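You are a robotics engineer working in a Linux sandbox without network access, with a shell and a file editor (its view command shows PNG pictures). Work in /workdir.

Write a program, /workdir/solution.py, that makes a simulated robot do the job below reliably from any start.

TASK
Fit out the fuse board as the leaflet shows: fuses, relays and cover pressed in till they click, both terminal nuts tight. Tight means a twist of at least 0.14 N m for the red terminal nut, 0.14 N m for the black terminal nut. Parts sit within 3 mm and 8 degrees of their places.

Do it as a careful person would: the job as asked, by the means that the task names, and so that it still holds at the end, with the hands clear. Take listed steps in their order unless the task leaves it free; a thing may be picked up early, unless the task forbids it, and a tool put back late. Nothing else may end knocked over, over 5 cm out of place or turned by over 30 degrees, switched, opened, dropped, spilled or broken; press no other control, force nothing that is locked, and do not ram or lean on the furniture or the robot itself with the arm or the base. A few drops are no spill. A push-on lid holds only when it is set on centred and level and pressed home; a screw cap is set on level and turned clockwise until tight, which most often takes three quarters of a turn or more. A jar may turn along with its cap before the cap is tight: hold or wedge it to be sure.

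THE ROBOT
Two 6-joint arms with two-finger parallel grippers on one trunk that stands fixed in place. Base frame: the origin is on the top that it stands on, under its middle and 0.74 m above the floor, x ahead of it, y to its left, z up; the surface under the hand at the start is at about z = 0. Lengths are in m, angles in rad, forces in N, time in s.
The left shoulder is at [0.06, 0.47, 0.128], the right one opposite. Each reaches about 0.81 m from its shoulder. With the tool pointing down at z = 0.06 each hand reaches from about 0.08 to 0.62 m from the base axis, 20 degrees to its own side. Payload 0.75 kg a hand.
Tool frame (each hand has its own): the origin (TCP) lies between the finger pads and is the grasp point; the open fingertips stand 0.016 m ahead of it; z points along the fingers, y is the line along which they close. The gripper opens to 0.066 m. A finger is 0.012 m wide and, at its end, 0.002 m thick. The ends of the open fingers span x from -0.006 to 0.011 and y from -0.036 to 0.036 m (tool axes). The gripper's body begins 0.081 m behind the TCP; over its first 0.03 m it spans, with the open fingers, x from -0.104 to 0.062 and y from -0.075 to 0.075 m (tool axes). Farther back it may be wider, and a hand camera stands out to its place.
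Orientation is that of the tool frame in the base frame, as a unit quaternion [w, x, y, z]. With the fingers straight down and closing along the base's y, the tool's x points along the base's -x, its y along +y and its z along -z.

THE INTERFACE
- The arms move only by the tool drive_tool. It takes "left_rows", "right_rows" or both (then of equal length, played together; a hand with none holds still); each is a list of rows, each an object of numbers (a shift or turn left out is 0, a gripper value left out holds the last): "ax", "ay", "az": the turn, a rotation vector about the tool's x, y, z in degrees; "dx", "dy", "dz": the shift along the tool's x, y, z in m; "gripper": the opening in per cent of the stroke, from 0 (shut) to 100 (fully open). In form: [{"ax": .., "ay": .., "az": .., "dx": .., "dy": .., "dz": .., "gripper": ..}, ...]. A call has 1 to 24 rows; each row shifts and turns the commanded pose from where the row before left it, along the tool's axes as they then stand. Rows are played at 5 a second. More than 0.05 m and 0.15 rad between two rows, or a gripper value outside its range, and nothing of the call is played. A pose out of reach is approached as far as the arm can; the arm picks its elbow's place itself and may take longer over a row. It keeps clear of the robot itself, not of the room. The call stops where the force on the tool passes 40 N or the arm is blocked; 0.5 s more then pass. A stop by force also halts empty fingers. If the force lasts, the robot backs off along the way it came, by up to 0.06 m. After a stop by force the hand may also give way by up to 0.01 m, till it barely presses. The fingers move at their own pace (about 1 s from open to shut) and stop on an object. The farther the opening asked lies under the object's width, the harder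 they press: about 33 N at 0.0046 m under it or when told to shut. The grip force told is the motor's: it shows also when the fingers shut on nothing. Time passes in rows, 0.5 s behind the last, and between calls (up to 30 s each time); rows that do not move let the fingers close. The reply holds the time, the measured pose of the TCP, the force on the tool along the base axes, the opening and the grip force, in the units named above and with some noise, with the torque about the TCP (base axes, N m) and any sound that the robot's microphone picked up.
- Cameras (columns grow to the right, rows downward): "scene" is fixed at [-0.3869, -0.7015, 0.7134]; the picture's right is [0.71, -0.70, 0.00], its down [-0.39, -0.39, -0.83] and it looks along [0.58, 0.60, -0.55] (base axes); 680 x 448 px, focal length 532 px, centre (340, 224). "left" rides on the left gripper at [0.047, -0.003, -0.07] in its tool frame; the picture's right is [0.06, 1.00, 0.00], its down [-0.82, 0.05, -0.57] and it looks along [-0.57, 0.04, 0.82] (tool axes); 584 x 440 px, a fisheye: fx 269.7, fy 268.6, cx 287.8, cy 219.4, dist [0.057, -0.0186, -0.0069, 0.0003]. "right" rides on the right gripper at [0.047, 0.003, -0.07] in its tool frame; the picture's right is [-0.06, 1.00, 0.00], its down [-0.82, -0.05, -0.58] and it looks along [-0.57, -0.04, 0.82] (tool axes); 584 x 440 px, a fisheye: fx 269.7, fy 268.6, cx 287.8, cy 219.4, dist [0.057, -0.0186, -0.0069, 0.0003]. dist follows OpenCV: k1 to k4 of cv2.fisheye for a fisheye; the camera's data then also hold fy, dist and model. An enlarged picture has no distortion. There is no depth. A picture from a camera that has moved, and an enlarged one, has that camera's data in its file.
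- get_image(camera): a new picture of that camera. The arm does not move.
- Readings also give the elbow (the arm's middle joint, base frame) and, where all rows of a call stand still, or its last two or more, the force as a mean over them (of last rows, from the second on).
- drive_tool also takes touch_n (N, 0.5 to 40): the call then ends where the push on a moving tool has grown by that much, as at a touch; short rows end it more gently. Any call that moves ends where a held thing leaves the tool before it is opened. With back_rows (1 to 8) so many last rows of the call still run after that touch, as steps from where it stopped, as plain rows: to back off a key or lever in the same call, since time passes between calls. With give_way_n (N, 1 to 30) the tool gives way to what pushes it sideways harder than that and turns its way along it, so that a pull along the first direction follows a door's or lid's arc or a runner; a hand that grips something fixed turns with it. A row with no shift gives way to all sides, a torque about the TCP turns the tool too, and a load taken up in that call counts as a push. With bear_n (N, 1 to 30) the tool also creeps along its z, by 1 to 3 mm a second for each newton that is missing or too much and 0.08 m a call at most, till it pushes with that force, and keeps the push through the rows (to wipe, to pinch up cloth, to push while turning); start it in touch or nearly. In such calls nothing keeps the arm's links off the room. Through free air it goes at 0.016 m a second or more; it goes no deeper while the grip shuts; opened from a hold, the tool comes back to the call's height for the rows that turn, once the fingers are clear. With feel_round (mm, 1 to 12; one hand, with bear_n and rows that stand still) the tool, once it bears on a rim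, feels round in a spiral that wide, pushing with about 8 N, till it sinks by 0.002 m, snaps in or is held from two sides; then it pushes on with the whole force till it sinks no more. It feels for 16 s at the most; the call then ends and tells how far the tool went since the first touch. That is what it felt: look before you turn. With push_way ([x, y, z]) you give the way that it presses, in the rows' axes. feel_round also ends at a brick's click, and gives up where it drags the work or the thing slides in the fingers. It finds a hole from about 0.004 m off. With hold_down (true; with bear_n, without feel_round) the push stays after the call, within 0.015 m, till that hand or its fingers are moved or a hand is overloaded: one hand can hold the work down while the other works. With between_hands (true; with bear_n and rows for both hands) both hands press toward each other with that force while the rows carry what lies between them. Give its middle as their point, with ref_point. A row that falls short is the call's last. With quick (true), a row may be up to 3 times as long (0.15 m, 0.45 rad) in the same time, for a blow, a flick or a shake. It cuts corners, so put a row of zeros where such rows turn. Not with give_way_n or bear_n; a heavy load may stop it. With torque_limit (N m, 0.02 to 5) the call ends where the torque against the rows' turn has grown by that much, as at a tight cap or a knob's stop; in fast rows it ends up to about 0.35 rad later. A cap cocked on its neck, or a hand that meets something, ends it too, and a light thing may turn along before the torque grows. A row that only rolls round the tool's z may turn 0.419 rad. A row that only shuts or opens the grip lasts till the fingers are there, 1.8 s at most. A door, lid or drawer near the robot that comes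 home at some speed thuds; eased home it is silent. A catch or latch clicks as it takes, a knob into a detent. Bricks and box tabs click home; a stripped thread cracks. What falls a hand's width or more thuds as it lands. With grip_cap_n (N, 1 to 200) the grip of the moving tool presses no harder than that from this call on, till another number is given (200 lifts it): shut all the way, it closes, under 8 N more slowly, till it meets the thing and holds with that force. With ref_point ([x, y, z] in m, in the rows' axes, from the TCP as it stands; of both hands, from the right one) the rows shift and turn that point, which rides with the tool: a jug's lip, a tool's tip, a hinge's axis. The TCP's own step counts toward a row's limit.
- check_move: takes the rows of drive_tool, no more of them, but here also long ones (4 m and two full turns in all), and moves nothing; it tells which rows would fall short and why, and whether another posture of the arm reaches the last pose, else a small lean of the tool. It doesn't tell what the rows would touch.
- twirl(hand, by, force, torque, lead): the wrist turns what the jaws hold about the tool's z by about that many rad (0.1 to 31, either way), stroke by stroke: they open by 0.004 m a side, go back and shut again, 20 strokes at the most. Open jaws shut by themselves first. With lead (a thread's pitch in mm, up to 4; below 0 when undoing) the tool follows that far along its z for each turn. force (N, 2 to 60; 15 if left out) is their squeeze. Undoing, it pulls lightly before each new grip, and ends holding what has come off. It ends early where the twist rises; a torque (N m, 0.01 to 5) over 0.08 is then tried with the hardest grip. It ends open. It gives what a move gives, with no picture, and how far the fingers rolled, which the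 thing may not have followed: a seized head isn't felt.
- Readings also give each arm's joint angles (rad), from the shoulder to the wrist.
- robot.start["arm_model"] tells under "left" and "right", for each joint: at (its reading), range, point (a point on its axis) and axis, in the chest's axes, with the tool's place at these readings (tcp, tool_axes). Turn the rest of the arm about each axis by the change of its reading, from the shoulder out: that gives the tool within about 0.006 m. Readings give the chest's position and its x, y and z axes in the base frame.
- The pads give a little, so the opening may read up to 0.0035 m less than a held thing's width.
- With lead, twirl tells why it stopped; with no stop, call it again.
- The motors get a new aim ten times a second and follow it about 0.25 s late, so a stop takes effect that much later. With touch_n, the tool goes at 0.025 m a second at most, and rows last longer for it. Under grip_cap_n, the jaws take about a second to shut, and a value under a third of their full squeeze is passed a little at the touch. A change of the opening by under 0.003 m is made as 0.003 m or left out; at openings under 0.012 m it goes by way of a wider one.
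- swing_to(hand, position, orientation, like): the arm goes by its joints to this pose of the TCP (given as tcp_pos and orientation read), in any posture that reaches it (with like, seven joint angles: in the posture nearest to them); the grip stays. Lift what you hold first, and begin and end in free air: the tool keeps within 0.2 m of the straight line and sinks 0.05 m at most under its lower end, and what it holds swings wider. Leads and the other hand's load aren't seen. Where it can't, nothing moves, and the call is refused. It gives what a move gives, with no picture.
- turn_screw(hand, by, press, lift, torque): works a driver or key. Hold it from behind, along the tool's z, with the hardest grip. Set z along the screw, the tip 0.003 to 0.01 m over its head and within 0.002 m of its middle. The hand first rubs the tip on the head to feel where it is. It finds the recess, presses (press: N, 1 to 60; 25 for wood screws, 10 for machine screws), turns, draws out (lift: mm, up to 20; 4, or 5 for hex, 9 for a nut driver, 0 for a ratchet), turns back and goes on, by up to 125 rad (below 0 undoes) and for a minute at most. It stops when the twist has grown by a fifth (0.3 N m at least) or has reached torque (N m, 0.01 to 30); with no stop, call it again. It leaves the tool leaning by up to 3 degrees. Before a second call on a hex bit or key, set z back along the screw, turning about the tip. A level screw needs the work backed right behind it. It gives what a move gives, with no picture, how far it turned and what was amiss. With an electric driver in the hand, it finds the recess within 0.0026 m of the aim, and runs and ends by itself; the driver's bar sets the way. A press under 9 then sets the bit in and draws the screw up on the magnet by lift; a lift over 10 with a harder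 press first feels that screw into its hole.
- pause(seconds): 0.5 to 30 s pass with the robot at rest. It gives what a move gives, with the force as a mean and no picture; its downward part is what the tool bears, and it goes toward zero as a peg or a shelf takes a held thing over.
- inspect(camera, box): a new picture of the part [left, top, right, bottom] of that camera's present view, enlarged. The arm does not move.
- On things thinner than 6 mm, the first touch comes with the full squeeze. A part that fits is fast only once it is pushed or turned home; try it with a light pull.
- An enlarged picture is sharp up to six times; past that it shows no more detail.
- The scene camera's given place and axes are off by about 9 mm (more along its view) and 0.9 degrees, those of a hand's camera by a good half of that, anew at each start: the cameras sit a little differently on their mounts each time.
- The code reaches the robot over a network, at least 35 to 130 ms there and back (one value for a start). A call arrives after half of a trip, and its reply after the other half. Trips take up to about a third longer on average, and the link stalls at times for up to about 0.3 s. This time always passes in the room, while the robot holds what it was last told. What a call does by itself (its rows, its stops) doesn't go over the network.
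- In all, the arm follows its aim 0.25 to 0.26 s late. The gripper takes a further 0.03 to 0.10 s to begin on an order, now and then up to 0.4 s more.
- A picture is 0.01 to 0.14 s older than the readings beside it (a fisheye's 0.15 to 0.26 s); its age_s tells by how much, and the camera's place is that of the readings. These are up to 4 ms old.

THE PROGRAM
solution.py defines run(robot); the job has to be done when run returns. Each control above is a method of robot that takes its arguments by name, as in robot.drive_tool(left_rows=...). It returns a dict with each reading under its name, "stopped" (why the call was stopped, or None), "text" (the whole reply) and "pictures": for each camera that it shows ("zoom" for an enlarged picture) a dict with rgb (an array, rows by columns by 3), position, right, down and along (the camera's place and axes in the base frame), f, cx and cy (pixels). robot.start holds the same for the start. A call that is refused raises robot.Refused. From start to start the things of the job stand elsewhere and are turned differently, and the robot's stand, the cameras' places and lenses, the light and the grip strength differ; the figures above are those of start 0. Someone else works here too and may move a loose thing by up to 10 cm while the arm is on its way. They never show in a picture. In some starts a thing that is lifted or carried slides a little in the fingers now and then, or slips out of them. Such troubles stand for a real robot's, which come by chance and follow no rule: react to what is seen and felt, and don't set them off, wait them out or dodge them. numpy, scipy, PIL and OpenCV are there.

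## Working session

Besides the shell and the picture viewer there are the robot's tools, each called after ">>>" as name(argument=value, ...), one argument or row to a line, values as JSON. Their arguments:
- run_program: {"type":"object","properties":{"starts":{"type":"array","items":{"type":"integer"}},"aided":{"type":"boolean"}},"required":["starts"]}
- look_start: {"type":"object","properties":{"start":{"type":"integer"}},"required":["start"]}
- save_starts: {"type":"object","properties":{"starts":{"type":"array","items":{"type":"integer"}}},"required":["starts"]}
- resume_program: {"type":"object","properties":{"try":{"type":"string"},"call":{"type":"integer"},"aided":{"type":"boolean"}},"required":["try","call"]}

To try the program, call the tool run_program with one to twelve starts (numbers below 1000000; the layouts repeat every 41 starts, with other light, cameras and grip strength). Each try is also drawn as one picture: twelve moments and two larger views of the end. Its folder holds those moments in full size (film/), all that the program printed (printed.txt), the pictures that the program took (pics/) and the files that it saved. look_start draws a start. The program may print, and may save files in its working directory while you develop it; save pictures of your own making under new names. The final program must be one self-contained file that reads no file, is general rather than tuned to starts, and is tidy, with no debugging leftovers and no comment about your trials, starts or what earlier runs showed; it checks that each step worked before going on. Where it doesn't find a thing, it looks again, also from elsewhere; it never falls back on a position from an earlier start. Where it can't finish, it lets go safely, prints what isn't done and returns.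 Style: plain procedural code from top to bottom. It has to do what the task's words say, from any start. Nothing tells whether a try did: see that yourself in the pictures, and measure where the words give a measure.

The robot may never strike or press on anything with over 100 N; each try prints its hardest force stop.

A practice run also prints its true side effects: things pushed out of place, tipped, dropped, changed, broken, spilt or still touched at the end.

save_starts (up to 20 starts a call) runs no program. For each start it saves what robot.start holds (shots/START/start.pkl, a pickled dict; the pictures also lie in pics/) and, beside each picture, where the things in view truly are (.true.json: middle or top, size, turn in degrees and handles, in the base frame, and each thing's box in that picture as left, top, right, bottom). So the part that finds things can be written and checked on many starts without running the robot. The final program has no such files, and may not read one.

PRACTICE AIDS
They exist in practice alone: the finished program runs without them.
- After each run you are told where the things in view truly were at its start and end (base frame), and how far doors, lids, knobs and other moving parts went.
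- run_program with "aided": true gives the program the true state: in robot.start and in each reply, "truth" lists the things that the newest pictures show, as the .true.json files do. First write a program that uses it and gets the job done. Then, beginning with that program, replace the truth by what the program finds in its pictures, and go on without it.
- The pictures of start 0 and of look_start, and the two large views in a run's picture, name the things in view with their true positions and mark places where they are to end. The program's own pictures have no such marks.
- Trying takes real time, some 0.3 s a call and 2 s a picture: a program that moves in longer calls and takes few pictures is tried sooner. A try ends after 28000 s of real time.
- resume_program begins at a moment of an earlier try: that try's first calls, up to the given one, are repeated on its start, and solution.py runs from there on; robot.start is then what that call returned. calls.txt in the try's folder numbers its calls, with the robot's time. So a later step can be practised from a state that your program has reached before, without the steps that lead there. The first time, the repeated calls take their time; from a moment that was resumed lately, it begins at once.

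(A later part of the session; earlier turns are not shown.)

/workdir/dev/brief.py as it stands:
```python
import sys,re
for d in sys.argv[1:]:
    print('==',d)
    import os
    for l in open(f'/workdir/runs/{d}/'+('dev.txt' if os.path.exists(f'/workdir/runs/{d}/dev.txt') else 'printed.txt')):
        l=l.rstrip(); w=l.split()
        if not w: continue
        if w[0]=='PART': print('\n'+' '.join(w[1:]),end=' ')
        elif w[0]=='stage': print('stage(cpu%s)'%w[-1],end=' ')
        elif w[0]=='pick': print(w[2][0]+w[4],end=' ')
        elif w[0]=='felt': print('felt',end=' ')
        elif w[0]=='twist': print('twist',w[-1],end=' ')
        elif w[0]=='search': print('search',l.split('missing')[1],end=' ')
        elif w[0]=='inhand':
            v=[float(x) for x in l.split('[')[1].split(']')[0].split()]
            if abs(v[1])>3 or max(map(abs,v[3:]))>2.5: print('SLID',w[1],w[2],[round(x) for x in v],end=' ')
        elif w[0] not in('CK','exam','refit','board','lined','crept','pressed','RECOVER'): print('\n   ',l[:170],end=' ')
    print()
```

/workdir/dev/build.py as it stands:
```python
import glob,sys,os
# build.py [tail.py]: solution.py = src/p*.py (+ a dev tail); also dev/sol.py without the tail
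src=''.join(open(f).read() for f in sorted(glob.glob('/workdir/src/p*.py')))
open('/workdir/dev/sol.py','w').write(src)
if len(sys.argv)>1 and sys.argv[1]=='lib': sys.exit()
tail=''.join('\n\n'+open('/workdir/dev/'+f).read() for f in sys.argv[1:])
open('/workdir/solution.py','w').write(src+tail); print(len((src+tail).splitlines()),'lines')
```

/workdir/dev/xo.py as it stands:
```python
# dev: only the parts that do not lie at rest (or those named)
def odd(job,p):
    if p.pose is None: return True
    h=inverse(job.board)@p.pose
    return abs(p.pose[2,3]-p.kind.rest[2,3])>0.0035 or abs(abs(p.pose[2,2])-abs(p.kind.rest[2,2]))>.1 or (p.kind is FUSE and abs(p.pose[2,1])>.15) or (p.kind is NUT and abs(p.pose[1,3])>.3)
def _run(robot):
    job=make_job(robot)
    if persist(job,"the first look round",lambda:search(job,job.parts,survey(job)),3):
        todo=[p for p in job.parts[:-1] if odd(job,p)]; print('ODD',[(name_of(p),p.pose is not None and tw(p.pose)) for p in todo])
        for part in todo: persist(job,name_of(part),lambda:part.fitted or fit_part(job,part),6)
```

```bash
cd /workdir/dev && cp -r ../src /tmp/src_1740 && python3 build.py rec.py xd.py xo.py && cat mock.py | head -120
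```

```text
1889 lines
"""Offline stand-in for the robot: ideal motion, box renderer, no contact. mock.py START [tail]"""
import os; os.environ['OMP_NUM_THREADS']='1'; os.environ['OPENBLAS_NUM_THREADS']='1'
import sys,pickle,time,json; sys.path.insert(0,'/workdir/dev')
import numpy as np, cv2
from truth import things
G={'__name__':'sol'}; exec(compile(open('/workdir/solution.py').read(),'solution.py','exec'),G); globals().update({k:v for k,v in G.items() if k not in('__name__','sys','os')})
RGB=dict(red=(1,.28,.26),orange=(1.15,.55,.2),yellow=(1.14,.97,.15),green=(.28,.75,.36),blue=(.27,.48,1),cream=(1.05,1.01,.89),black=(.3,.3,.3),clear=(.7,.78,.8))
class Mock:
    class Refused(Exception): pass
    def __init__(s,S):
        s.start=pickle.load(open(f'/workdir/shots/{S}/start.pkl','rb')); s.t=0; s.r=np.random.default_rng(S); s.n=0; s.np=0; s.turned=0
        s.A={n:make_arm(s,n,sd,[]) for n,sd in (('left',1),('right',-1))}
        for a in s.A.values(): a.pose=tool_pose(a); a.hold=None
        s.board=pickle.load(open('/tmp/boards.pkl','rb'))[S]; s.P=[]; s.leaf=on_table(0.62,0,-90*DEG)@LEAFLET_SHEET
        for t in things(S):
            c=np.array(t['centre']); nm=t['name']
            if nm=='leaflet': s.leaf=on_table(c[0],c[1],t['yaw']*DEG)@LEAFLET_SHEET; continue
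            K=COVER if 'cover' in nm else {'fuse':FUSE,'relay':RELAY,'nut':NUT}[nm.split()[-1]]
            mid=(K.skin.min(0)+K.skin.max(0))/2
            R=spin(Z,t['yaw']*DEG+(np.pi*s.r.integers(2) if t['tilt']==90 else 0))@spin(Y,t['tilt']*DEG)
            if K is FUSE and t['tilt']==90 and c[2]>0.013: R=R@spin(Z,np.pi/2)
            s.P.append(Record(kind=K,colour='clear' if K is COVER else nm.split()[0],pose=shift(*c)@R@shift(*-mid)))
        pic=s.start['pictures']['left']; s.lens=make_view(s.A['left'],pic).lens
        s.rays=sight_rays(s.lens,np.stack(np.meshgrid(np.arange(584.),np.arange(440.)),-1)).astype(np.float32)
    def reply(s,text='',stop=None):
        d=dict(t=s.t,stopped=stop,text=text,pictures={},heard=text)
        for n,a in s.A.items():
            x,y,z,w=Rotation.from_matrix(a.pose[:3,:3]).as_quat()
            d.update({n+'_orientation':[w,x,y,z],n+'_tcp_pos':a.pose[:3,3],n+'_grip_width':a.width,n+'_wrist_force':[0,0,0],n+'_wrist_torque':[0,0,.35*(s.turned>38)]})
        return d
    def drive_tool(s,left_rows=None,right_rows=None,**kw):
        a=s.A['left' if left_rows else 'right']; rows=left_rows or right_rows; text=''; s.n+=1; assert len(rows)<=24
        for r in rows:
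            tw=np.array([r.get(k,0) for k in('ax','ay','az','dx','dy','dz')])*np.repeat([DEG,1],3); assert length(tw[:3])<=.42 and length(tw[3:])<=.05
            a.cmd=getattr(a,'cmd',a.pose)@from_twist(tw); a.pose=a.cmd; s.t+=.2
            if 'feel_round' in kw: return s.reply('','sank')
            if 'gripper' in r:
                w=r['gripper']/100*STROKE
                if a.hold and w>a.width+1e-3:
                    p=a.hold[0]; a.hold=None
                    if hasattr(p,'snap'): p.pose=p.snap
                    if p.pose[2,3]<p.kind.rest[2,3]+0.004: p.pose[2,3]=p.kind.rest[2,3]
                if not a.hold:
                    for p in s.P:
                        h=inverse(a.pose)@p.pose; wd=held_width(p.kind,inverse(h))
                        if w<wd<=a.width+1e-3 and length(h[:3,3]-[.0045,0,.012])<.02:
                            h[1,3]=0; a.hold=p,h; w=wd-.001
                    a.width=w
            if a.hold:
                p,h=a.hold; q=inverse(s.board)@a.pose@h
                if p.kind is NUT:
                    if not .036<q[2,3]<.05 or abs(q[0,3]-.11)>.01: s.turned=0
                    elif abs(tw[2])>.02:
                        s.turned+=tw[2]; h[2,3]+=min(tw[2]/6.28*.001,max(q[2,3]-.0394,0)); p.pose=a.pose@h
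                        if s.turned>38 and 'torque_limit' in kw: return s.reply('','torque')
                for c,k,seat in STEPS:
                    if k is p.kind and length(q[:2,3]-np.array(seat[:2])*MM)<.009 and q[2,3]<seat[2]*MM-.0003:
                        a.pose=shift(z=seat[2]*MM-q[2,3])@a.pose; ok=q[2,3]<seat[2]*MM-.006 and k is not NUT and not hasattr(p,'snap'); text='snap' if ok else text; ok and setattr(p,'snap',shift(*(s.board@np.r_[np.array(seat)*MM,1])[:3]-(a.pose@h)[:3,3])@a.pose@h)
                p.pose=a.pose@h
        s.t+=.5; return s.reply(text)
    def check_move(s,left_rows=None,right_rows=None):
        a=s.A['left' if left_rows else 'right']; T=getattr(a,'cmd',a.pose); s.nc=getattr(s,'nc',0)+1; assert len(left_rows or right_rows)<=24
        for r in left_rows or right_rows:
            T=T@from_twist(np.array([r.get(k,0) for k in('ax','ay','az','dx','dy','dz')])*np.repeat([DEG,1],3))
            W=carry(shift(-.06,-.47*a.side)@T,np.array([[0,.034,-.078],[0,0,-.078],[0,-.034,-.078],[0,.035,-.015],[0,-.035,-.015]]))
            if (length(W-np.clip(W,[0,0,-1],[0,0,.042]))<[.156,.156,.156,.133,.133]).any(): return dict(text='would fall short')
        return dict(text='every row is in reach')
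    def pause(s,seconds): s.t+=seconds; return s.reply()
    def twirl(s,hand,**kw):
        a=s.A[hand]; s.t+=10
        for p in s.P:
            if p.kind is NUT and length(p.pose[:2,3]-a.pose[:2,3])<.012 and abs(p.pose[2,3]-a.pose[2,3])<.03:
                dz=[st for c,k,st in STEPS if k is NUT][0][2]*MM-p.pose[2,3]; p.pose[2,3]+=dz; a.pose=a.cmd=shift(z=dz)@a.pose
        a.hold=None; a.width=.032; return s.reply('the twist rose to 0.3 N m')
    def get_image(s,camera):
        a=s.A[camera]; C=a.pose@a.mount; s.np+=1; o=C[:3,3]; d=s.rays@C[:3,:3].T.astype(np.float32)
        depth=np.where(d[...,2]<0,-o[2]/np.minimum(d[...,2],-1e-6),9).astype(np.float32); im=np.ones((440,584,3),np.float32)*np.where(depth<3,1,.7)[...,None].astype(np.float32)
        def solid(pose,b,col):
            q=carry(inverse(C)@pose,box_corners(b))
            if (unit(q)[:,2]<.1).any(): return
            u=project(s.lens,q); m=3+int(np.ptp(u,axis=0).max()*.15); lo=np.maximum(u.min(0).astype(int)-m,0); hi=np.maximum(u.max(0).astype(int)+m,0); c=np.s_[lo[1]:hi[1],lo[0]:hi[0]]
            I=inverse(pose); oo=I[:3,:3]@o+I[:3,3]; dd=d[c]@I[:3,:3].T+1e-9
            if dd.size==0: return
            t=(b[:,None,None]-oo)/dd; near=t.min(0); t0=near.max(-1); hit=(t0<t.max(0).min(-1))&(t0<depth[c])
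            depth[c][hit]=t0[hit]; im[c][hit]=(.65+.35*np.abs(pose[2,:3]))[near.argmax(-1)[hit]][:,None]*col
        for b in BOARD_SOLIDS: solid(s.board,b,(.3,.3,.3))
        for b in RACK_SOLIDS: solid(s.board,b,RGB['cream'])
        for p in s.P:
            b=p.kind.solids[0].copy()
            if p.kind is NUT:
                for k in range(6): solid(p.pose@spin(Z,k*30*DEG),box(0,0,11.6,3.2,-6,6),RGB[p.colour]); solid(p.pose@spin(Z,k*30*DEG),box(0,0,3.1,.85,5,6.05),(.05,.05,.05))
            else: solid(p.pose,b-np.array([[-1],[1]])*.0003,(.45,.45,.45) if p.kind is COVER else RGB[p.colour])
            for b in p.kind.solids[1:]: solid(p.pose,b,(1.35,1.35,1.35) if p.kind is FUSE else (.7,.5,.15) if p.kind is RELAY else RGB[p.colour])
        rgb=np.clip(cv2.GaussianBlur(im,(0,0),.7)*170+s.r.normal(0,2,im.shape),0,255).astype(np.uint8)
        pic=dict(s.start['pictures'][camera],rgb=rgb,position=o,right=C[:3,0],down=C[:3,1],along=C[:3,2]); s.last=rgb
        return dict(pictures={camera:pic})
def patch(M):
    def sight_board(job,view):
        job.board=M.board; job.board_place=np.zeros(3); job.fixtures['board']=M.board,BOARD_SOLIDS+RACK_SOLIDS; job.sightings.append(Record(arm=view.arm,of_board=True))
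    def find_leaflet(job,views): job.fixtures['leaflet'],job.leaflet_found=(M.leaf,[LEAFLET_SOLID]),True
    G.update(sight_board=sight_board,find_leaflet=find_leaflet,fit_board=lambda job,view,wide=False:Record(pose=M.board,share=1,matched=500),add_sighting=lambda *a:None,calibrate=lambda job:None)
if __name__=='__main__':
    os.makedirs('/tmp/mock',exist_ok=True); os.chdir('/tmp/mock')
    for S in map(int,sys.argv[1:]):
        M=Mock(S); patch(M); t0=time.time()
        try: G['run'](M)
        finally: cv2.imwrite('/workdir/view/m.png',M.last[...,::-1]) if hasattr(M,'last') else 0
        ok=sum(any(p.kind is k and p.colour==c and length((inverse(M.board)@p.pose)[:3,3]-np.array(seat)*MM)<.003 for p in M.P) for c,k,seat in STEPS)
        print('== start',S,'seated',ok,'calls',M.n,'pics',M.np,'t %.0f real %.0f MB %d checks %d'%(M.t,time.time()-t0,__import__('resource').getrusage(0).ru_maxrss/1024,getattr(M,'nc',0)),flush=True)
```

>>> run_program(
  starts=[23,14],
)

```text
start 23: the program ran to its end; ended at 633 s after 518 calls; force stops 0; side effects: none; picture: runs/036_start23/film.png
truly, at the start (base frame, m): blue fuse middle [0.244, 0.192, 0.009], turned 90.0 degrees; red fuse middle [0.073, -0.083, 0.005], turned -170.0 degrees; orange fuse middle [0.316, 0.263, 0.008], turned 178.0 degrees; green fuse middle [0.248, 0.308, 0.02], turned 180.0 degrees; yellow fuse middle [0.365, -0.035, 0.005], turned -45.0 degrees; green fuse middle [0.034, 0.141, 0.005], turned -140.0 degrees; yellow fuse middle [0.351, 0.235, 0.005], turned 2.0 degrees; orange fuse middle [0.132, 0.182, 0.005], turned -51.0 degrees; black relay middle [0.14, 0.135, 0.018], turned -2.0 degrees; cream relay middle [0.433, 0.389, 0.018], turned -100.0 degrees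; red terminal nut middle [-0.042, -0.197, 0.008], turned 10.0 degrees; black terminal nut middle [0.071, -0.349, 0.008], turned -152.0 degrees; fuse cover middle [0.36, -0.251, 0.033], turned -135.0 degrees; leaflet middle [0.518, 0.123, 0.133], turned -92.0 degrees
truly, at the end (base frame, m): blue fuse middle [0.284, 0.106, 0.043], turned -90.0 degrees; red fuse middle [0.073, -0.083, 0.005], turned -170.0 degrees; orange fuse middle [0.284, 0.04, 0.043], turned -90.0 degrees; green fuse middle [0.236, 0.073, 0.043], turned -91.0 degrees; yellow fuse middle [0.365, -0.035, 0.005], turned -45.0 degrees; green fuse middle [0.034, 0.141, 0.005], turned -140.0 degrees; yellow fuse middle [0.351, 0.235, 0.005], turned 2.0 degrees; orange fuse middle [0.132, 0.182, 0.005], turned -51.0 degrees; black relay middle [0.14, 0.135, 0.018], turned -2.0 degrees; cream relay middle [0.433, 0.389, 0.018], turned -100.0 degrees; red terminal nut middle [-0.042, -0.197, 0.008], turned 10.0 degrees; black terminal nut middle [0.224, -0.11, 0.038], turned -151.0 degrees; fuse cover middle [0.36, -0.251, 0.033], turned -135.0 degrees; leaflet middle [0.518, 0.123, 0.133], turned -92.0 degrees
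END t 632.9 calls 518 pics 61 {'thud': 0, 'pop': 0, 'crack': 0, 'left the tool': 0, 'snap': 3} setbacks 0 MB 295 cpu 111

start 14: the program ran to its end; ended at 298 s after 164 calls; force stops 0; side effects: none; picture: runs/036_start14/film.png
truly, at the start (base frame, m): blue fuse middle [0.373, 0.161, 0.01], turned -178.0 degrees; red fuse middle [0.164, 0.349, 0.005], turned -125.0 degrees; orange fuse middle [0.063, 0.181, 0.005], turned 60.0 degrees; green fuse middle [0.374, 0.284, 0.021], turned 90.0 degrees; yellow fuse middle [0.548, 0.296, 0.005], turned 125.0 degrees; green fuse middle [0.131, 0.168, 0.005], turned -123.0 degrees; yellow fuse middle [0.481, 0.117, 0.005], turned -86.0 degrees; orange fuse middle [0.267, 0.418, 0.005], turned -163.0 degrees; black relay middle [0.229, 0.135, 0.018], turned 92.0 degrees; cream relay middle [0.109, 0.053, 0.018], turned -174.0 degrees; red terminal nut middle [0.23, 0.085, 0.008], turned 147.0 degrees; black terminal nut middle [0.474, -0.076, 0.008], turned -120.0 degrees; fuse cover middle [0.382, -0.344, 0.033], turned -31.0 degrees; leaflet middle [0.627, 0.009, 0.133], turned -94.0 degrees
truly, at the end (base frame, m): blue fuse middle [0.384, 0.106, 0.043], turned 89.0 degrees; orange fuse middle [0.063, 0.181, 0.005], turned 60.0 degrees; green fuse middle [0.384, 0.007, 0.043], turned -90.0 degrees; yellow fuse middle [0.548, 0.296, 0.005], turned 125.0 degrees; green fuse middle [0.131, 0.168, 0.005], turned -123.0 degrees; yellow fuse middle [0.481, 0.117, 0.005], turned -86.0 degrees; orange fuse middle [0.267, 0.418, 0.005], turned -163.0 degrees; black relay middle [0.229, 0.135, 0.018], turned 92.0 degrees; cream relay middle [0.109, 0.053, 0.018], turned -174.0 degrees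; red terminal nut middle [0.23, 0.085, 0.008], turned 147.0 degrees; black terminal nut middle [0.474, -0.076, 0.008], turned -120.0 degrees; fuse cover middle [0.382, -0.344, 0.033], turned -31.0 degrees; leaflet middle [0.627, 0.009, 0.133], turned -94.0 degrees
END t 297.7 calls 164 pics 42 {'thud': 0, 'pop': 0, 'crack': 0, 'left the tool': 0, 'snap': 2} setbacks 1 MB 318 cpu 51
```

```bash
cd /workdir/dev && python3 brief.py 036_start23 036_start14; cat ../runs/036_start14/dev.txt | cut -c1-170
```

```text
== 036_start23
search  [] 
    ODD [('the blue fuse', array([ -3.47,  69.27,   8.41, 254.22, 191.28,   9.7 ])), ('the orange fuse', array([138.63,  -4.27, 112.45, 326.51, 259.01,   6.89])), ('the green 
0 blue fuse 46@93 l7.8 
2 orange fuse 74@134 stage(cpu9) l3.3 l5.7 felt 
5 green fuse 142@213 stage(cpu33) l7.8 stage(cpu4) l3.3 l7.0 
10 black terminal nut 323@357 stage(cpu13) r8.6 r2.3 twist True 
    END t 632.9 calls 518 pics 61 {'thud': 0, 'pop': 0, 'crack': 0, 'left the tool': 0, 'snap': 3} setbacks 0 MB 295 cpu 111 
== 036_start14
search  [] 
    ODD [('the blue fuse', array([-12.24, 100.39,  -9.43, 379.76, 164.01,   9.81])), ('the green fuse', array([-50.69,  27.11,  89.92, 373.17, 291.13,  25.33]))] 
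0 blue fuse 39@93 stage(cpu6) l7.4 
    Setback with the blue fuse: the fingers did not get it. 
0 blue fuse 53@121 search  [] stage(cpu12) l2.3 stage(cpu3) l5.1 l5.3 felt 
3 green fuse 132@243 l3.9 felt 
    END t 297.7 calls 164 pics 42 {'thud': 0, 'pop': 0, 'crack': 0, 'left the tool': 0, 'snap': 2} setbacks 1 MB 318 cpu 51 
  search 39@93 15 missing []
ODD [('the blue fuse', array([-12.24, 100.39,  -9.43, 379.76, 164.01,   9.81])), ('the green fuse', array([-50.69,  27.11,  89.92, 373.17, 291.13,  25.33]))]
CK 39 
PART 0 blue fuse 39@93
  exam 43@103 (array([379.91, 163.33,   7.14]), 'zaxis', array([ 0.97,  0.01, -0.26]), 'sure', 0.16)
  stage [103.35  62.87 -81.   475.   250.     7.14] cpu 6
  pick 44@103 left cost 7.4 [-61.75  51.81 -67.53 -10.24  11.9   -8.65] 0.046
Setback with the blue fuse: the fingers did not get it.
  RECOVER 51@118
CK 53 
PART 0 blue fuse 53@121
  search 57@126 20 missing []
  exam 61@132 (array([378.41, 160.87,  10.85]), 'zaxis', array([-0.04,  0.05, -1.  ]), 'sure', 0.25)
  stage [170.97  48.88   4.18 475.   225.    10.85] cpu 12
  pick 70@132 left cost 2.3 [  3.93 -19.49 -87.9    3.44   2.2  -13.43] 0.021
    inhand 79@158 None [0. 0. 0. 0. 0. 0.]
    refit [-0.23  0.32  0.5  -0.11 -0.22 -0.7 ] w 0.008
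    inhand 81@160 None [0. 0. 0. 0. 0. 0.]
  exam 89@173 (array([476.15, 222.35,  10.5 ]), 'zaxis', array([-0., -0., -1.]), 'sure', 0.22)
  stage [-69.29 -69.29 -69.29 475.   325.     4.5 ] cpu 3
  pick 90@173 left cost 5.1 [  0.   -50.     0.     9.59   0.   -13.92] 0.041
    inhand 102@191 0.93 [-0.    0.02 -0.1   0.18  0.26 -0.82]
    refit [ 0.07 -0.04 -0.02 -2.31  0.33  0.53] w 0.0279
    inhand 104@197 0.9 [-0.14  0.01  0.12  0.46 -0.2  -0.07]
  exam 112@207 (array([474.49, 324.18,   4.5 ]), 'zaxis', array([0., 1., 0.]), 'sure', 0.13)
  pick 112@207 left cost 5.3 [171.2   -0.    55.63 -14.44   0.     9.66] 0.041
    inhand 122@220 0.84 [-0.09  0.    0.3  -0.32  0.02  0.51]
    refit [ 0.32 -0.   -0.1  -0.05  0.14 -1.35] w 0.0279
    inhand 125@227 1.0 [-0.    0.    0.23  0.22 -0.27  0.64]
    inhand 127@228 1.0 [-0.01  0.    0.09 -0.03  0.    0.14]
    board [0.04 0.59 0.18]
    lined 128@230 [-0.08 -0.01 -0.04  0.16  0.66 14.54] 0 
    crept 129@231 [ 0.11 -0.33 -0.06  0.98  0.27  9.32] 0 
    felt 130@240 [ 0.75 -1.48 -0.44  1.06  0.03  0.75] 1 stopped in row 2 (left hand): it sank and bears again, or is
CK 132 
PART 3 green fuse 132@243
  exam 136@250 (array([373.7 , 291.64,  23.84]), 'zaxis', array([-0.25,  0.72,  0.65]), 'sure', 0.07)
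  pick 137@250 left cost 3.9 [  -0.   -138.01   -0.     12.02    0.     11.11] 0.041
    inhand 150@269 1.0 [-0.18  0.   -0.46  0.86  0.16  0.78]
    refit [-0.44 -0.09 -0.4  -0.64 -0.85 -0.13] w 0.0279
    inhand 154@276 1.0 [-0.03  0.   -0.03 -0.26  0.13 -0.31]
    inhand 156@278 0.96 [ 0.01  0.   -0.01  0.06 -0.02  0.12]
    board [-0.19  0.94  0.33]
    lined 160@283 [-0.24 -0.07  0.15 -0.41  0.31 14.29] 1 
    crept 161@284 [ 0.01  0.58  0.41 -0.98  0.49 11.18] 1 
    felt 162@295 [-0.13  0.76 -0.4  -1.7  -0.03 -0.61] 2 stopped in row 2 (left hand): it sank and bears again, or is
END t 297.7 calls 164 pics 42 {'thud': 0, 'pop': 0, 'crack': 0, 'left the tool': 0, 'snap': 2} setbacks 1 MB 318 cpu 51
```

```bash
cd /workdir/dev && python3 build.py rec.py xd.py
```

```text
1877 lines
```

>>> run_program(
  starts=[1,6,7],
)

```text
start 1: the program ran to its end; ended at 2347 s after 1093 calls; force stops 0; side effects: fb fuse3 on the floor; picture: runs/037_start1/film.png
truly, at the start (base frame, m): blue fuse middle [0.465, 0.353, 0.005], turned 65.0 degrees; red fuse middle [0.146, -0.023, 0.005], turned -37.0 degrees; orange fuse middle [0.475, 0.061, 0.005], turned 169.0 degrees; green fuse middle [0.368, 0.378, 0.005], turned 88.0 degrees; yellow fuse middle [0.128, 0.17, 0.005], turned -88.0 degrees; green fuse middle [0.26, 0.125, 0.005], turned 117.0 degrees; yellow fuse middle [0.393, 0.162, 0.005], turned -154.0 degrees; orange fuse middle [0.217, 0.024, 0.005], turned 179.0 degrees; black relay middle [0.195, 0.16, 0.018], turned 114.0 degrees; cream relay middle [0.276, 0.263, 0.018], turned -98.0 degrees; red terminal nut middle [0.231, -0.044, 0.008], turned 91.0 degrees; black terminal nut middle [0.481, -0.216, 0.008], turned 3.0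 degrees; fuse cover middle [0.461, -0.378, 0.033], turned -140.0 degrees; leaflet middle [0.594, 0.059, 0.133], turned -87.0 degrees
truly, at the end (base frame, m): blue fuse middle [0.384, 0.106, 0.044], turned -92.0 degrees; red fuse middle [0.384, 0.073, 0.043], turned 91.0 degrees; orange fuse middle [0.384, 0.04, 0.044], turned -91.0 degrees; yellow fuse middle [0.128, 0.17, 0.005], turned -88.0 degrees; green fuse middle [0.384, 0.007, 0.043], turned 90.0 degrees; yellow fuse middle [0.336, 0.106, 0.043], turned -92.0 degrees; orange fuse middle [0.217, 0.024, 0.005], turned 179.0 degrees; black relay middle [0.195, 0.16, 0.018], turned 114.0 degrees; cream relay middle [0.276, 0.263, 0.018], turned -98.0 degrees; red terminal nut middle [0.231, -0.044, 0.008], turned 91.0 degrees; black terminal nut middle [0.481, -0.216, 0.008], turned 3.0 degrees; fuse cover middle [0.461, -0.378, 0.033], turned -140.0 degrees
Not done: the green fuse, the yellow fuse, the orange fuse, the cream relay, the black relay, the black terminal nut, the red terminal nut, the clear cover.
END t 2346.8 calls 1093 pics 313 {'thud': 3, 'pop': 0, 'crack': 0, 'left the tool': 1, 'snap': 5} setbacks 15 MB 1212 cpu 414

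start 6: the program ran to its end; ended at 1281 s after 810 calls; force stops 0; side effects: none; picture: runs/037_start6/film.png
truly, at the start (base frame, m): blue fuse middle [0.135, -0.125, 0.005], turned 66.0 degrees; red fuse middle [0.145, 0.185, 0.005], turned 116.0 degrees; orange fuse middle [0.067, 0.157, 0.005], turned -63.0 degrees; green fuse middle [0.208, 0.1, 0.013], turned 87.0 degrees; yellow fuse middle [0.142, -0.067, 0.005], turned -121.0 degrees; green fuse middle [0.387, 0.268, 0.005], turned 41.0 degrees; yellow fuse middle [0.315, 0.105, 0.007], turned 151.0 degrees; orange fuse middle [0.202, 0.067, 0.005], turned 149.0 degrees; black relay middle [0.147, 0.082, 0.018], turned 77.0 degrees; cream relay middle [0.127, -0.007, 0.018], turned 74.0 degrees; red terminal nut middle [0.17, -0.288, 0.008], turned 56.0 degrees; fuse cover middle [0.279, -0.384, 0.033], turned 88.0 degrees; leaflet middle [0.526, -0.018, 0.133], turned -98.0 degrees
truly, at the end (base frame, m): blue fuse middle [0.284, 0.006, 0.043], turned 90.0 degrees; red fuse middle [0.284, -0.027, 0.043], turned -88.0 degrees; orange fuse middle [0.236, -0.093, 0.043], turned 90.0 degrees; green fuse middle [0.284, -0.093, 0.043], turned -91.0 degrees; yellow fuse middle [0.232, -0.049, 0.041], turned -90.0 degrees; green fuse middle [0.236, -0.027, 0.043], turned -90.0 degrees; yellow fuse middle [0.236, 0.006, 0.043], turned -91.0 degrees; orange fuse middle [0.284, -0.06, 0.043], turned -89.0 degrees; cream relay middle [0.109, 0.052, 0.018], turned 73.0 degrees; red terminal nut middle [0.17, -0.288, 0.008], turned 56.0 degrees; black terminal nut middle [0.055, -0.074, 0.008], turned 79.0 degrees; fuse cover middle [0.279, -0.384, 0.033], turned 88.0 degrees
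Not done: the cream relay, the black relay, the black terminal nut, the red terminal nut, the clear cover, a part that has come loose.
END t 1280.7 calls 810 pics 125 {'thud': 0, 'pop': 1, 'crack': 0, 'left the tool': 0, 'snap': 8} setbacks 4 MB 418 cpu 163

start 7: the program ran to its end; ended at 1569 s after 945 calls; force stops 0; side effects: none; picture: runs/037_start7/film.png
truly, at the start (base frame, m): blue fuse middle [0.44, -0.069, 0.005], turned -19.0 degrees; red fuse middle [0.437, 0.059, 0.005], turned 7.0 degrees; orange fuse middle [0.297, 0.314, 0.008], turned -80.0 degrees; green fuse middle [0.173, 0.318, 0.005], turned 120.0 degrees; yellow fuse middle [0.101, 0.157, 0.005], turned -51.0 degrees; green fuse middle [0.167, 0.139, 0.005], turned -93.0 degrees; yellow fuse middle [0.399, 0.131, 0.005], turned -92.0 degrees; orange fuse middle [0.189, -0.055, 0.005], turned -99.0 degrees; black relay middle [0.096, 0.003, 0.018], turned -32.0 degrees; cream relay middle [0.421, 0.207, 0.018], turned -17.0 degrees; red terminal nut middle [0.129, -0.244, 0.008], turned -71.0 degrees; black terminal nut middle [0.125, -0.068, 0.008], turned 126.0 degrees; fuse cover middle [0.287, -0.352, 0.033], turned 136.0 degrees; leaflet middle [0.592, -0.079, 0.133], turned -86.0 degrees
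truly, at the end (base frame, m): blue fuse middle [0.334, 0.056, 0.043], turned 90.0 degrees; red fuse middle [0.334, 0.023, 0.043], turned -92.0 degrees; orange fuse middle [0.286, -0.043, 0.044], turned -89.0 degrees; green fuse middle [0.286, 0.023, 0.043], turned -90.0 degrees; yellow fuse middle [0.286, -0.01, 0.043], turned -88.0 degrees; green fuse middle [0.334, -0.043, 0.043], turned -90.0 degrees; yellow fuse middle [0.286, 0.056, 0.043], turned -90.0 degrees; orange fuse middle [0.334, -0.01, 0.043], turned 90.0 degrees; black relay middle [0.336, -0.09, 0.045], turned -90.0 degrees; cream relay middle [0.284, -0.091, 0.045], turned -90.0 degrees; red terminal nut middle [0.346, -0.16, 0.038], turned -100.0 degrees; black terminal nut middle [0.274, -0.16, 0.038], turned 34.0 degrees; fuse cover middle [0.31, -0.022, 0.053], turned 90.0 degrees
The fuse board is fitted out.
END t 1568.5 calls 945 pics 156 {'thud': 0, 'pop': 0, 'crack': 0, 'left the tool': 1, 'snap': 11} setbacks 9 MB 356 cpu 67
```

```bash
cd /workdir/dev && python3 brief.py 037_start1 037_start6 037_start7
```

```text
== 037_start1
search  [] 
0 blue fuse 26@61 l5.4 felt 
1 red fuse 49@120 r5.4 SLID 65@147 1.0 [0, 0, 0, 1, 0, -3] felt 
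2 orange fuse 81@175 stage(cpu4) l3.9 l5.6 felt 
3 green fuse 131@274 stage(cpu8) l4.5 
    Setback with the green fuse: something is in the fingers' way. 
3 green fuse 146@299 stage(cpu5) l6.5 r7.0 
    Setback with the green fuse: it is not where it was. 
3 green fuse 175@348 r6.3 
    Setback with the green fuse: it is not where it was. 
3 green fuse 185@375 r6.4 
    Setback with the green fuse: it is not where it was. 
3 green fuse 195@402 r6.3 
    Setback with the green fuse: it is not where it was. 
3 green fuse 205@430 r6.4 SLID 221@463 0.6 [0, 0, 1, 1, 0, -3] 
4 yellow fuse 233@483 stage(cpu4) l7.1 l5.5 felt 
5 green fuse 291@584 stage(cpu2) l3.4 l6.4 
    Setback with the green fuse: the left arm was stopped: stopped in row 7 (left hand): the held thing left the tool; the commanded pose is now the measured one. 
5 green fuse 370@642 search  ['greenfuse'] 
    Setback with the green fuse: it is not to be seen. 
5 green fuse 446@804 search  ['greenfuse'] 
    Setback with the green fuse: it is not to be seen. 
5 green fuse 526@997 search  ['greenfuse'] 
    Setback with the green fuse: it is not to be seen. 
5 green fuse 605@1177 search  ['greenfuse'] 
    Setback with the green fuse: it is not to be seen. 
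5 green fuse 683@1357 search  ['greenfuse'] 
    Setback with the green fuse: it is not to be seen. 
5 green fuse 765@1559 search  ['greenfuse'] 
    Setback with the green fuse: it is not to be seen. 
5 green fuse 856@1759 search  ['greenfuse'] 
    Setback with the green fuse: it is not to be seen. 
5 green fuse 936@1943 search  ['greenfuse'] 
    Setback with the green fuse: it is not to be seen. 
5 green fuse 1012@2143 search  ['greenfuse'] 
    Setback with the green fuse: it is not to be seen. 
    Not done: the green fuse, the yellow fuse, the orange fuse, the cream relay, the black relay, the black terminal nut, the red terminal nut, the clear cover. 
    END t 2346.8 calls 1093 pics 313 {'thud': 3, 'pop': 0, 'crack': 0, 'left the tool': 1, 'snap': 5} setbacks 15 MB 1212 cpu 414 
== 037_start6
search  [] 
0 blue fuse 88@239 r8.1 SLID 105@274 0.84 [0, 0, 0, -1, 0, 3] 
1 red fuse 120@294 stage(cpu2) l3.3 l5.8 felt 
2 orange fuse 220@391 stage(cpu6) l9.4 l7.6 felt 
3 green fuse 280@482 l9.7 
    Setback with the green fuse: it is not where it was. 
3 green fuse 291@497 stage(cpu8) l4.2 l6.4 felt 
4 yellow fuse 367@603 stage(cpu2) l3.4 l6.1 felt 
5 green fuse 420@692 l9.8 felt 
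6 yellow fuse 449@735 stage(cpu11) r3.4 r6.8 felt 
7 orange fuse 513@841 l6.9 felt 
    Setback with the orange fuse: it has slipped out of the fingers. 
7 orange fuse 551@916 search  [] stage(cpu16) r5.7 SLID 594@978 1.0 [0, -2, 0, -3, 0, -1] r7.0 
    Setback with a loose part: a part has come loose and does not click in again. 
    Setback with a loose part: a part has come loose and does not click in again. 
    Not done: the cream relay, the black relay, the black terminal nut, the red terminal nut, the clear cover, a part that has come loose. 
    END t 1280.7 calls 810 pics 125 {'thud': 0, 'pop': 1, 'crack': 0, 'left the tool': 0, 'snap': 8} setbacks 4 MB 418 cpu 163 
== 037_start7
search  [] 
0 blue fuse 38@81 stage(cpu2) r3.7 SLID 55@116 0.74 [0, 0, 0, 3, 0, 0] r5.3 
1 red fuse 89@170 stage(cpu4) l3.7 l5.4 felt 
2 orange fuse 138@265 r7.3 felt 
3 green fuse 173@327 l6.8 felt 
4 yellow fuse 209@386 l5.5 SLID 227@419 1.0 [0, -3, 0, 4, 0, 0] 
    Setback with the yellow fuse: it has slipped out of the fingers. 
4 yellow fuse 243@441 search  [] stage(cpu6) l5.0 l6.3 felt 
5 green fuse 312@558 stage(cpu2) l3.6 l4.4 SLID 421@621 0.8 [0, 19, 1, -5, 0, 1] SLID 425@630 1.0 [1, -6, 0, -5, 1, 4] SLID 438@647 0.64 [1, -2, 0, 4, 1, -1] SLID 450@663 0.96 [-1, 0, -1, 0, -1, 3] 
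    Setback with the green fuse: it does not go in. 
5 green fuse 471@698 l6.1 
    Setback with the green fuse: it is not where it was. 
5 green fuse 486@715 l6.1 
    Setback with the green fuse: it is not where it was. 
5 green fuse 501@732 l6.1 
    Setback with the green fuse: it is not where it was. 
5 green fuse 516@749 l6.1 
    Setback with the green fuse: it is not where it was. 
5 green fuse 531@766 l6.1 
    Setback with the green fuse: it is not where it was. 
5 green fuse 546@783 l6.1 
    Setback with the green fuse: it is not where it was. 
5 green fuse 561@800 l6.1 
    Setback with the green fuse: it is not where it was. 
5 green fuse 576@817 l6.1 
6 yellow fuse 611@862 l6.4 felt 
7 orange fuse 643@917 l10.1 felt 
8 cream relay 669@965 l3.2 felt 
9 black relay 696@1012 r1.8 felt 
10 black terminal nut 723@1066 r2.1 twist True 
11 red terminal nut 826@1313 r2.5 twist True 
12 clear cover 914@1526 r2.6 SLID 932@1548 0.8 [0, 0, 0, 6, 0, -4] SLID 934@1550 0.83 [0, 0, 0, -6, 0, 0] 
    The fuse board is fitted out. 
    END t 1568.5 calls 945 pics 156 {'thud': 0, 'pop': 0, 'crack': 0, 'left the tool': 1, 'snap': 11} setbacks 9 MB 356 cpu 67 
```

```bash
cd /workdir/runs; for d in 037_start1 037_start6 037_start7; do stat -c '%n %w %y' $d/dev.txt; ls -l --time-style=full-iso $d/ck*.pkl | sort -k7 | awk '{print substr($7,1,8), $9}' | sed 's/037_start.\///' | tr '\n' ' '; echo; done; sed -n '/^PART 5/,/^PART 5.*370/p' 037_start1/dev.txt | head -20 | cut -c1-200; awk '$1>=345 && $1<=372' 037_start1/log.txt | grep -v check_move | cut -c1-330
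```

```text
037_start1/dev.txt 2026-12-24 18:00:40.755420946 +0000 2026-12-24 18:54:20.767276339 +0000
18:00:40 ck26.pkl 18:01:59 ck49.pkl 18:03:03 ck81.pkl 18:05:29 ck131.pkl 18:06:05 ck146.pkl 18:07:18 ck175.pkl 18:07:54 ck185.pkl 18:08:29 ck195.pkl 18:09:02 ck205.pkl 18:10:10 ck233.pkl 18:12:57 ck291.pkl 18:14:35 ck370.pkl 18:18:42 ck446.pkl 18:23:26 ck526.pkl 18:27:39 ck605.pkl 18:31:04 ck683.pkl 18:35:35 ck765.pkl 18:40:13 ck856.pkl 18:44:37 ck936.pkl 18:49:36 ck1012.pkl 
037_start6/dev.txt 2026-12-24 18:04:54.635409544 +0000 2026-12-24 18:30:22.443340932 +0000
18:04:54 ck88.pkl 18:06:10 ck120.pkl 18:08:45 ck220.pkl 18:11:04 ck280.pkl 18:11:30 ck291.pkl 18:14:34 ck367.pkl 18:17:05 ck420.pkl 18:18:15 ck449.pkl 18:21:08 ck513.pkl 18:23:06 ck551.pkl 
037_start7/dev.txt 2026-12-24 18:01:16.899419322 +0000 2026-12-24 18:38:44.303318394 +0000
18:01:16 ck38.pkl 18:03:02 ck89.pkl 18:05:20 ck138.pkl 18:06:46 ck173.pkl 18:08:15 ck209.pkl 18:09:35 ck243.pkl 18:12:41 ck312.pkl 18:17:05 ck471.pkl 18:17:31 ck486.pkl 18:17:57 ck501.pkl 18:18:22 ck516.pkl 18:18:44 ck531.pkl 18:19:10 ck546.pkl 18:19:34 ck561.pkl 18:20:05 ck576.pkl 18:21:25 ck611.pkl 18:22:58 ck643.pkl 18:24:26 ck669.pkl 18:25:40 ck696.pkl 18:26:52 ck723.pkl 18:31:53 ck826.pkl 18:37:35 ck914.pkl 
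PART 5 green fuse 291@584
  exam 295@590 (array([366.12, 373.7 ,   4.29]), 'zaxis', array([-0.03, -1.  , -0.  ]), 'sure', 0.13)
  stage [ 46.73 -80.93  46.73 450.   450.     4.5 ] cpu 2
  pick 335@590 left cost 3.4 [ -0.   -90.01  -0.    13.3    0.    -4.5 ] 0.041
    inhand 344@606 0.83 [-0.46 -0.   -0.17  0.21  0.44  1.48]
    refit [-0.01 -0.   -0.03 -0.79 -0.19 -0.16] w 0.0279
    inhand 346@608 0.98 [ 0.07 -0.    0.11 -0.44  0.04 -0.23]
  exam 354@619 (array([451.53, 450.42,   4.5 ]), 'zaxis', array([-0.5 , -0.87, -0.  ]), 'sure', 0.05)
  pick 355@619 left cost 6.4 [  -0.   -138.01   -0.     15.14    0.     12.34] 0.041
    inhand 367@636 0.6 [0.13 0.   0.58 1.07 0.48 2.32]
    refit [ 0.58 -0.01  0.13 -1.3  -0.09 -2.89] w 0.0279
Setback with the green fuse: the left arm was stopped: stopped in row 7 (left hand): the held thing left the tool; the commanded pose is now the measured one.
  RECOVER 368@639
CK 370 
PART 5 green fuse 370@642
PART 5 green fuse 446@804
  search 526@997 131 missing ['greenfuse']
Setback with the green fuse: it is not to be seen.
  RECOVER 526@997
CK 526 
345 607.9 drive_tool left travel<set_down<fetch<fit_part {'left_rows': 8} [0.4527, 0.4523, 0.0459] [-3.0, -0.1, -1.4] [0.1, -0.19, 0.0] 0.0279 []
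346 607.9 get_image left look<look<set_down<fetch<fit_part<g {'camera': 'left'}     
347 609.4 drive_tool left glide<set_down<fetch<fit_part {'left_rows': 4} [0.4546, 0.4538, 0.0223] [1.1, 0.9, -0.6] [-0.06, 0.1, 0.05] 0.0279 []
348 610.8 drive_tool left creep<g<set_down<fetch {'left_rows': 4} [0.4559, 0.4537, 0.0182] [2.9, -0.7, 0.4] [-0.06, 0.21, 0.04] 0.0279 []
349 611.8 drive_tool left set_fingers<let_go<set_down<fetch<fit_part<g {'left_rows': 1, 'grip_cap_n': 200} [0.4555, 0.4539, 0.0182] [-0.3, 0.0, -1.4] [0.08, -0.17, -0.05] 0.0349 []
350 613.5 drive_tool left glide<let_go<set_down<fetch {'left_rows': 6} [0.4563, 0.4535, 0.0577] [3.1, 0.9, -0.5] [-0.04, 0.17, 0.01] 0.0349 []
351 615.0 drive_tool left travel<glance<look_at<examine {'left_rows': 4} [0.4514, 0.4555, 0.0801] [6.8, 0.0, 0.2] [-0.1, 0.15, 0.01] 0.0658 []
352 615.0 get_image left look<look<glance<look_at<examine<g {'camera': 'left'}     
353 619.2 drive_tool left travel<glance<look_at<examine {'left_rows': 17} [0.4437, 0.4873, 0.0703] [-3.8, -1.0, -2.3] [0.12, -0.13, 0.07] 0.0658 []
354 619.2 get_image left look<look<glance<look_at<examine<g {'camera': 'left'}     
357 625.4 drive_tool left travel<pick_up<g<fetch {'left_rows': 24} [0.4317, 0.4169, 0.0549] [1.2, -1.0, 4.1] [0.1, 0.03, 0.17] 0.0407 []
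358 626.5 drive_tool left travel<pick_up<g<fetch {'left_rows': 3} [0.4307, 0.4175, 0.0426] [-1.8, 1.3, -0.3] [-0.06, -0.03, -0.04] 0.0407 []
359 626.5 get_image left look<look<pick_up<g<fetch<fit_part {'camera': 'left'}     
360 628.1 drive_tool left glide<pick_up<g<fetch {'left_rows': 4} [0.44, 0.4317, 0.0259] [-0.5, 0.6, -1.3] [-0.03, -0.01, 0.03] 0.0407 []
361 629.3 drive_tool left glide<pick_up<g<fetch {'left_rows': 3} [0.4437, 0.4361, 0.0194] [3.6, -2.4, -1.2] [0.1, 0.07, 0.17] 0.0407 []
362 630.5 drive_tool left glide<pick_up<g<fetch {'left_rows': 3} [0.4442, 0.4431, 0.0161] [-0.4, 0.4, -1.1] [0.0, 0.0, -0.04] 0.0407 []
363 631.7 drive_tool left glide<pick_up<g<fetch {'left_rows': 3} [0.4459, 0.4418, 0.0156] [0.6, 0.0, 0.4] [0.1, 0.1, 0.16] 0.0407 []
364 632.9 drive_tool left glide<pick_up<g<fetch {'left_rows': 3} [0.4457, 0.4411, 0.0157] [-0.8, 0.7, -0.6] [-0.11, 0.0, -0.15] 0.0407 []
365 634.0 drive_tool left set_fingers<pick_up<g<fetch<fit_part<g {'left_rows': 1, 'grip_cap_n': 200} [0.4458, 0.4406, 0.0155] [-0.3, 0.8, -0.5] [-0.02, 0.01, -0.13] 0.0279 []
366 635.8 drive_tool left glide<pick_up<g<fetch {'left_rows': 6} [0.4451, 0.44, 0.0542] [-1.5, 2.2, -1.3] [-0.11, -0.08, -0.2] 0.0279 []
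367 635.8 get_image left look<look<pick_up<g<fetch<fit_part {'camera': 'left'}     
368 638.7 drive_tool left travel<put_in<fit_part<g {'left_rows': 21} [0.4155, 0.3589, 0.1351] [1.2, -1.1, 1.0] [0.0, 0.1, 0.11] 0.0 ['heard: thud, thud, thud', 'stopped in row 7 (left hand): the held thing left the tool; the commanded pose is now the measured one']
369 640.1 drive_tool left set_fingers<free_hands<g<persist<run<run {'left_rows': 1, 'grip_cap_n': 200} [0.4153, 0.3591, 0.1351] [-0.7, 1.6, -0.5] [-0.15, -0.07, -0.07] 0.041 []
370 641.8 drive_tool left glide<free_hands<g<persist {'left_rows': 5} [0.416, 0.3585, 0.1636] [4.4, -2.4, -0.7] [-0.1, -0.07, -0.04] 0.041 []
371 643.7 drive_tool left travel<glance<look_at<search {'left_rows': 6} [0.3257, 0.3197, 0.2257] [0.4, -0.1, -2.1] [-0.07, -0.18, 0.0] 0.0659 []
372 643.7 get_image left look<look<glance<look_at<search<g {'camera': 'left'}     
```

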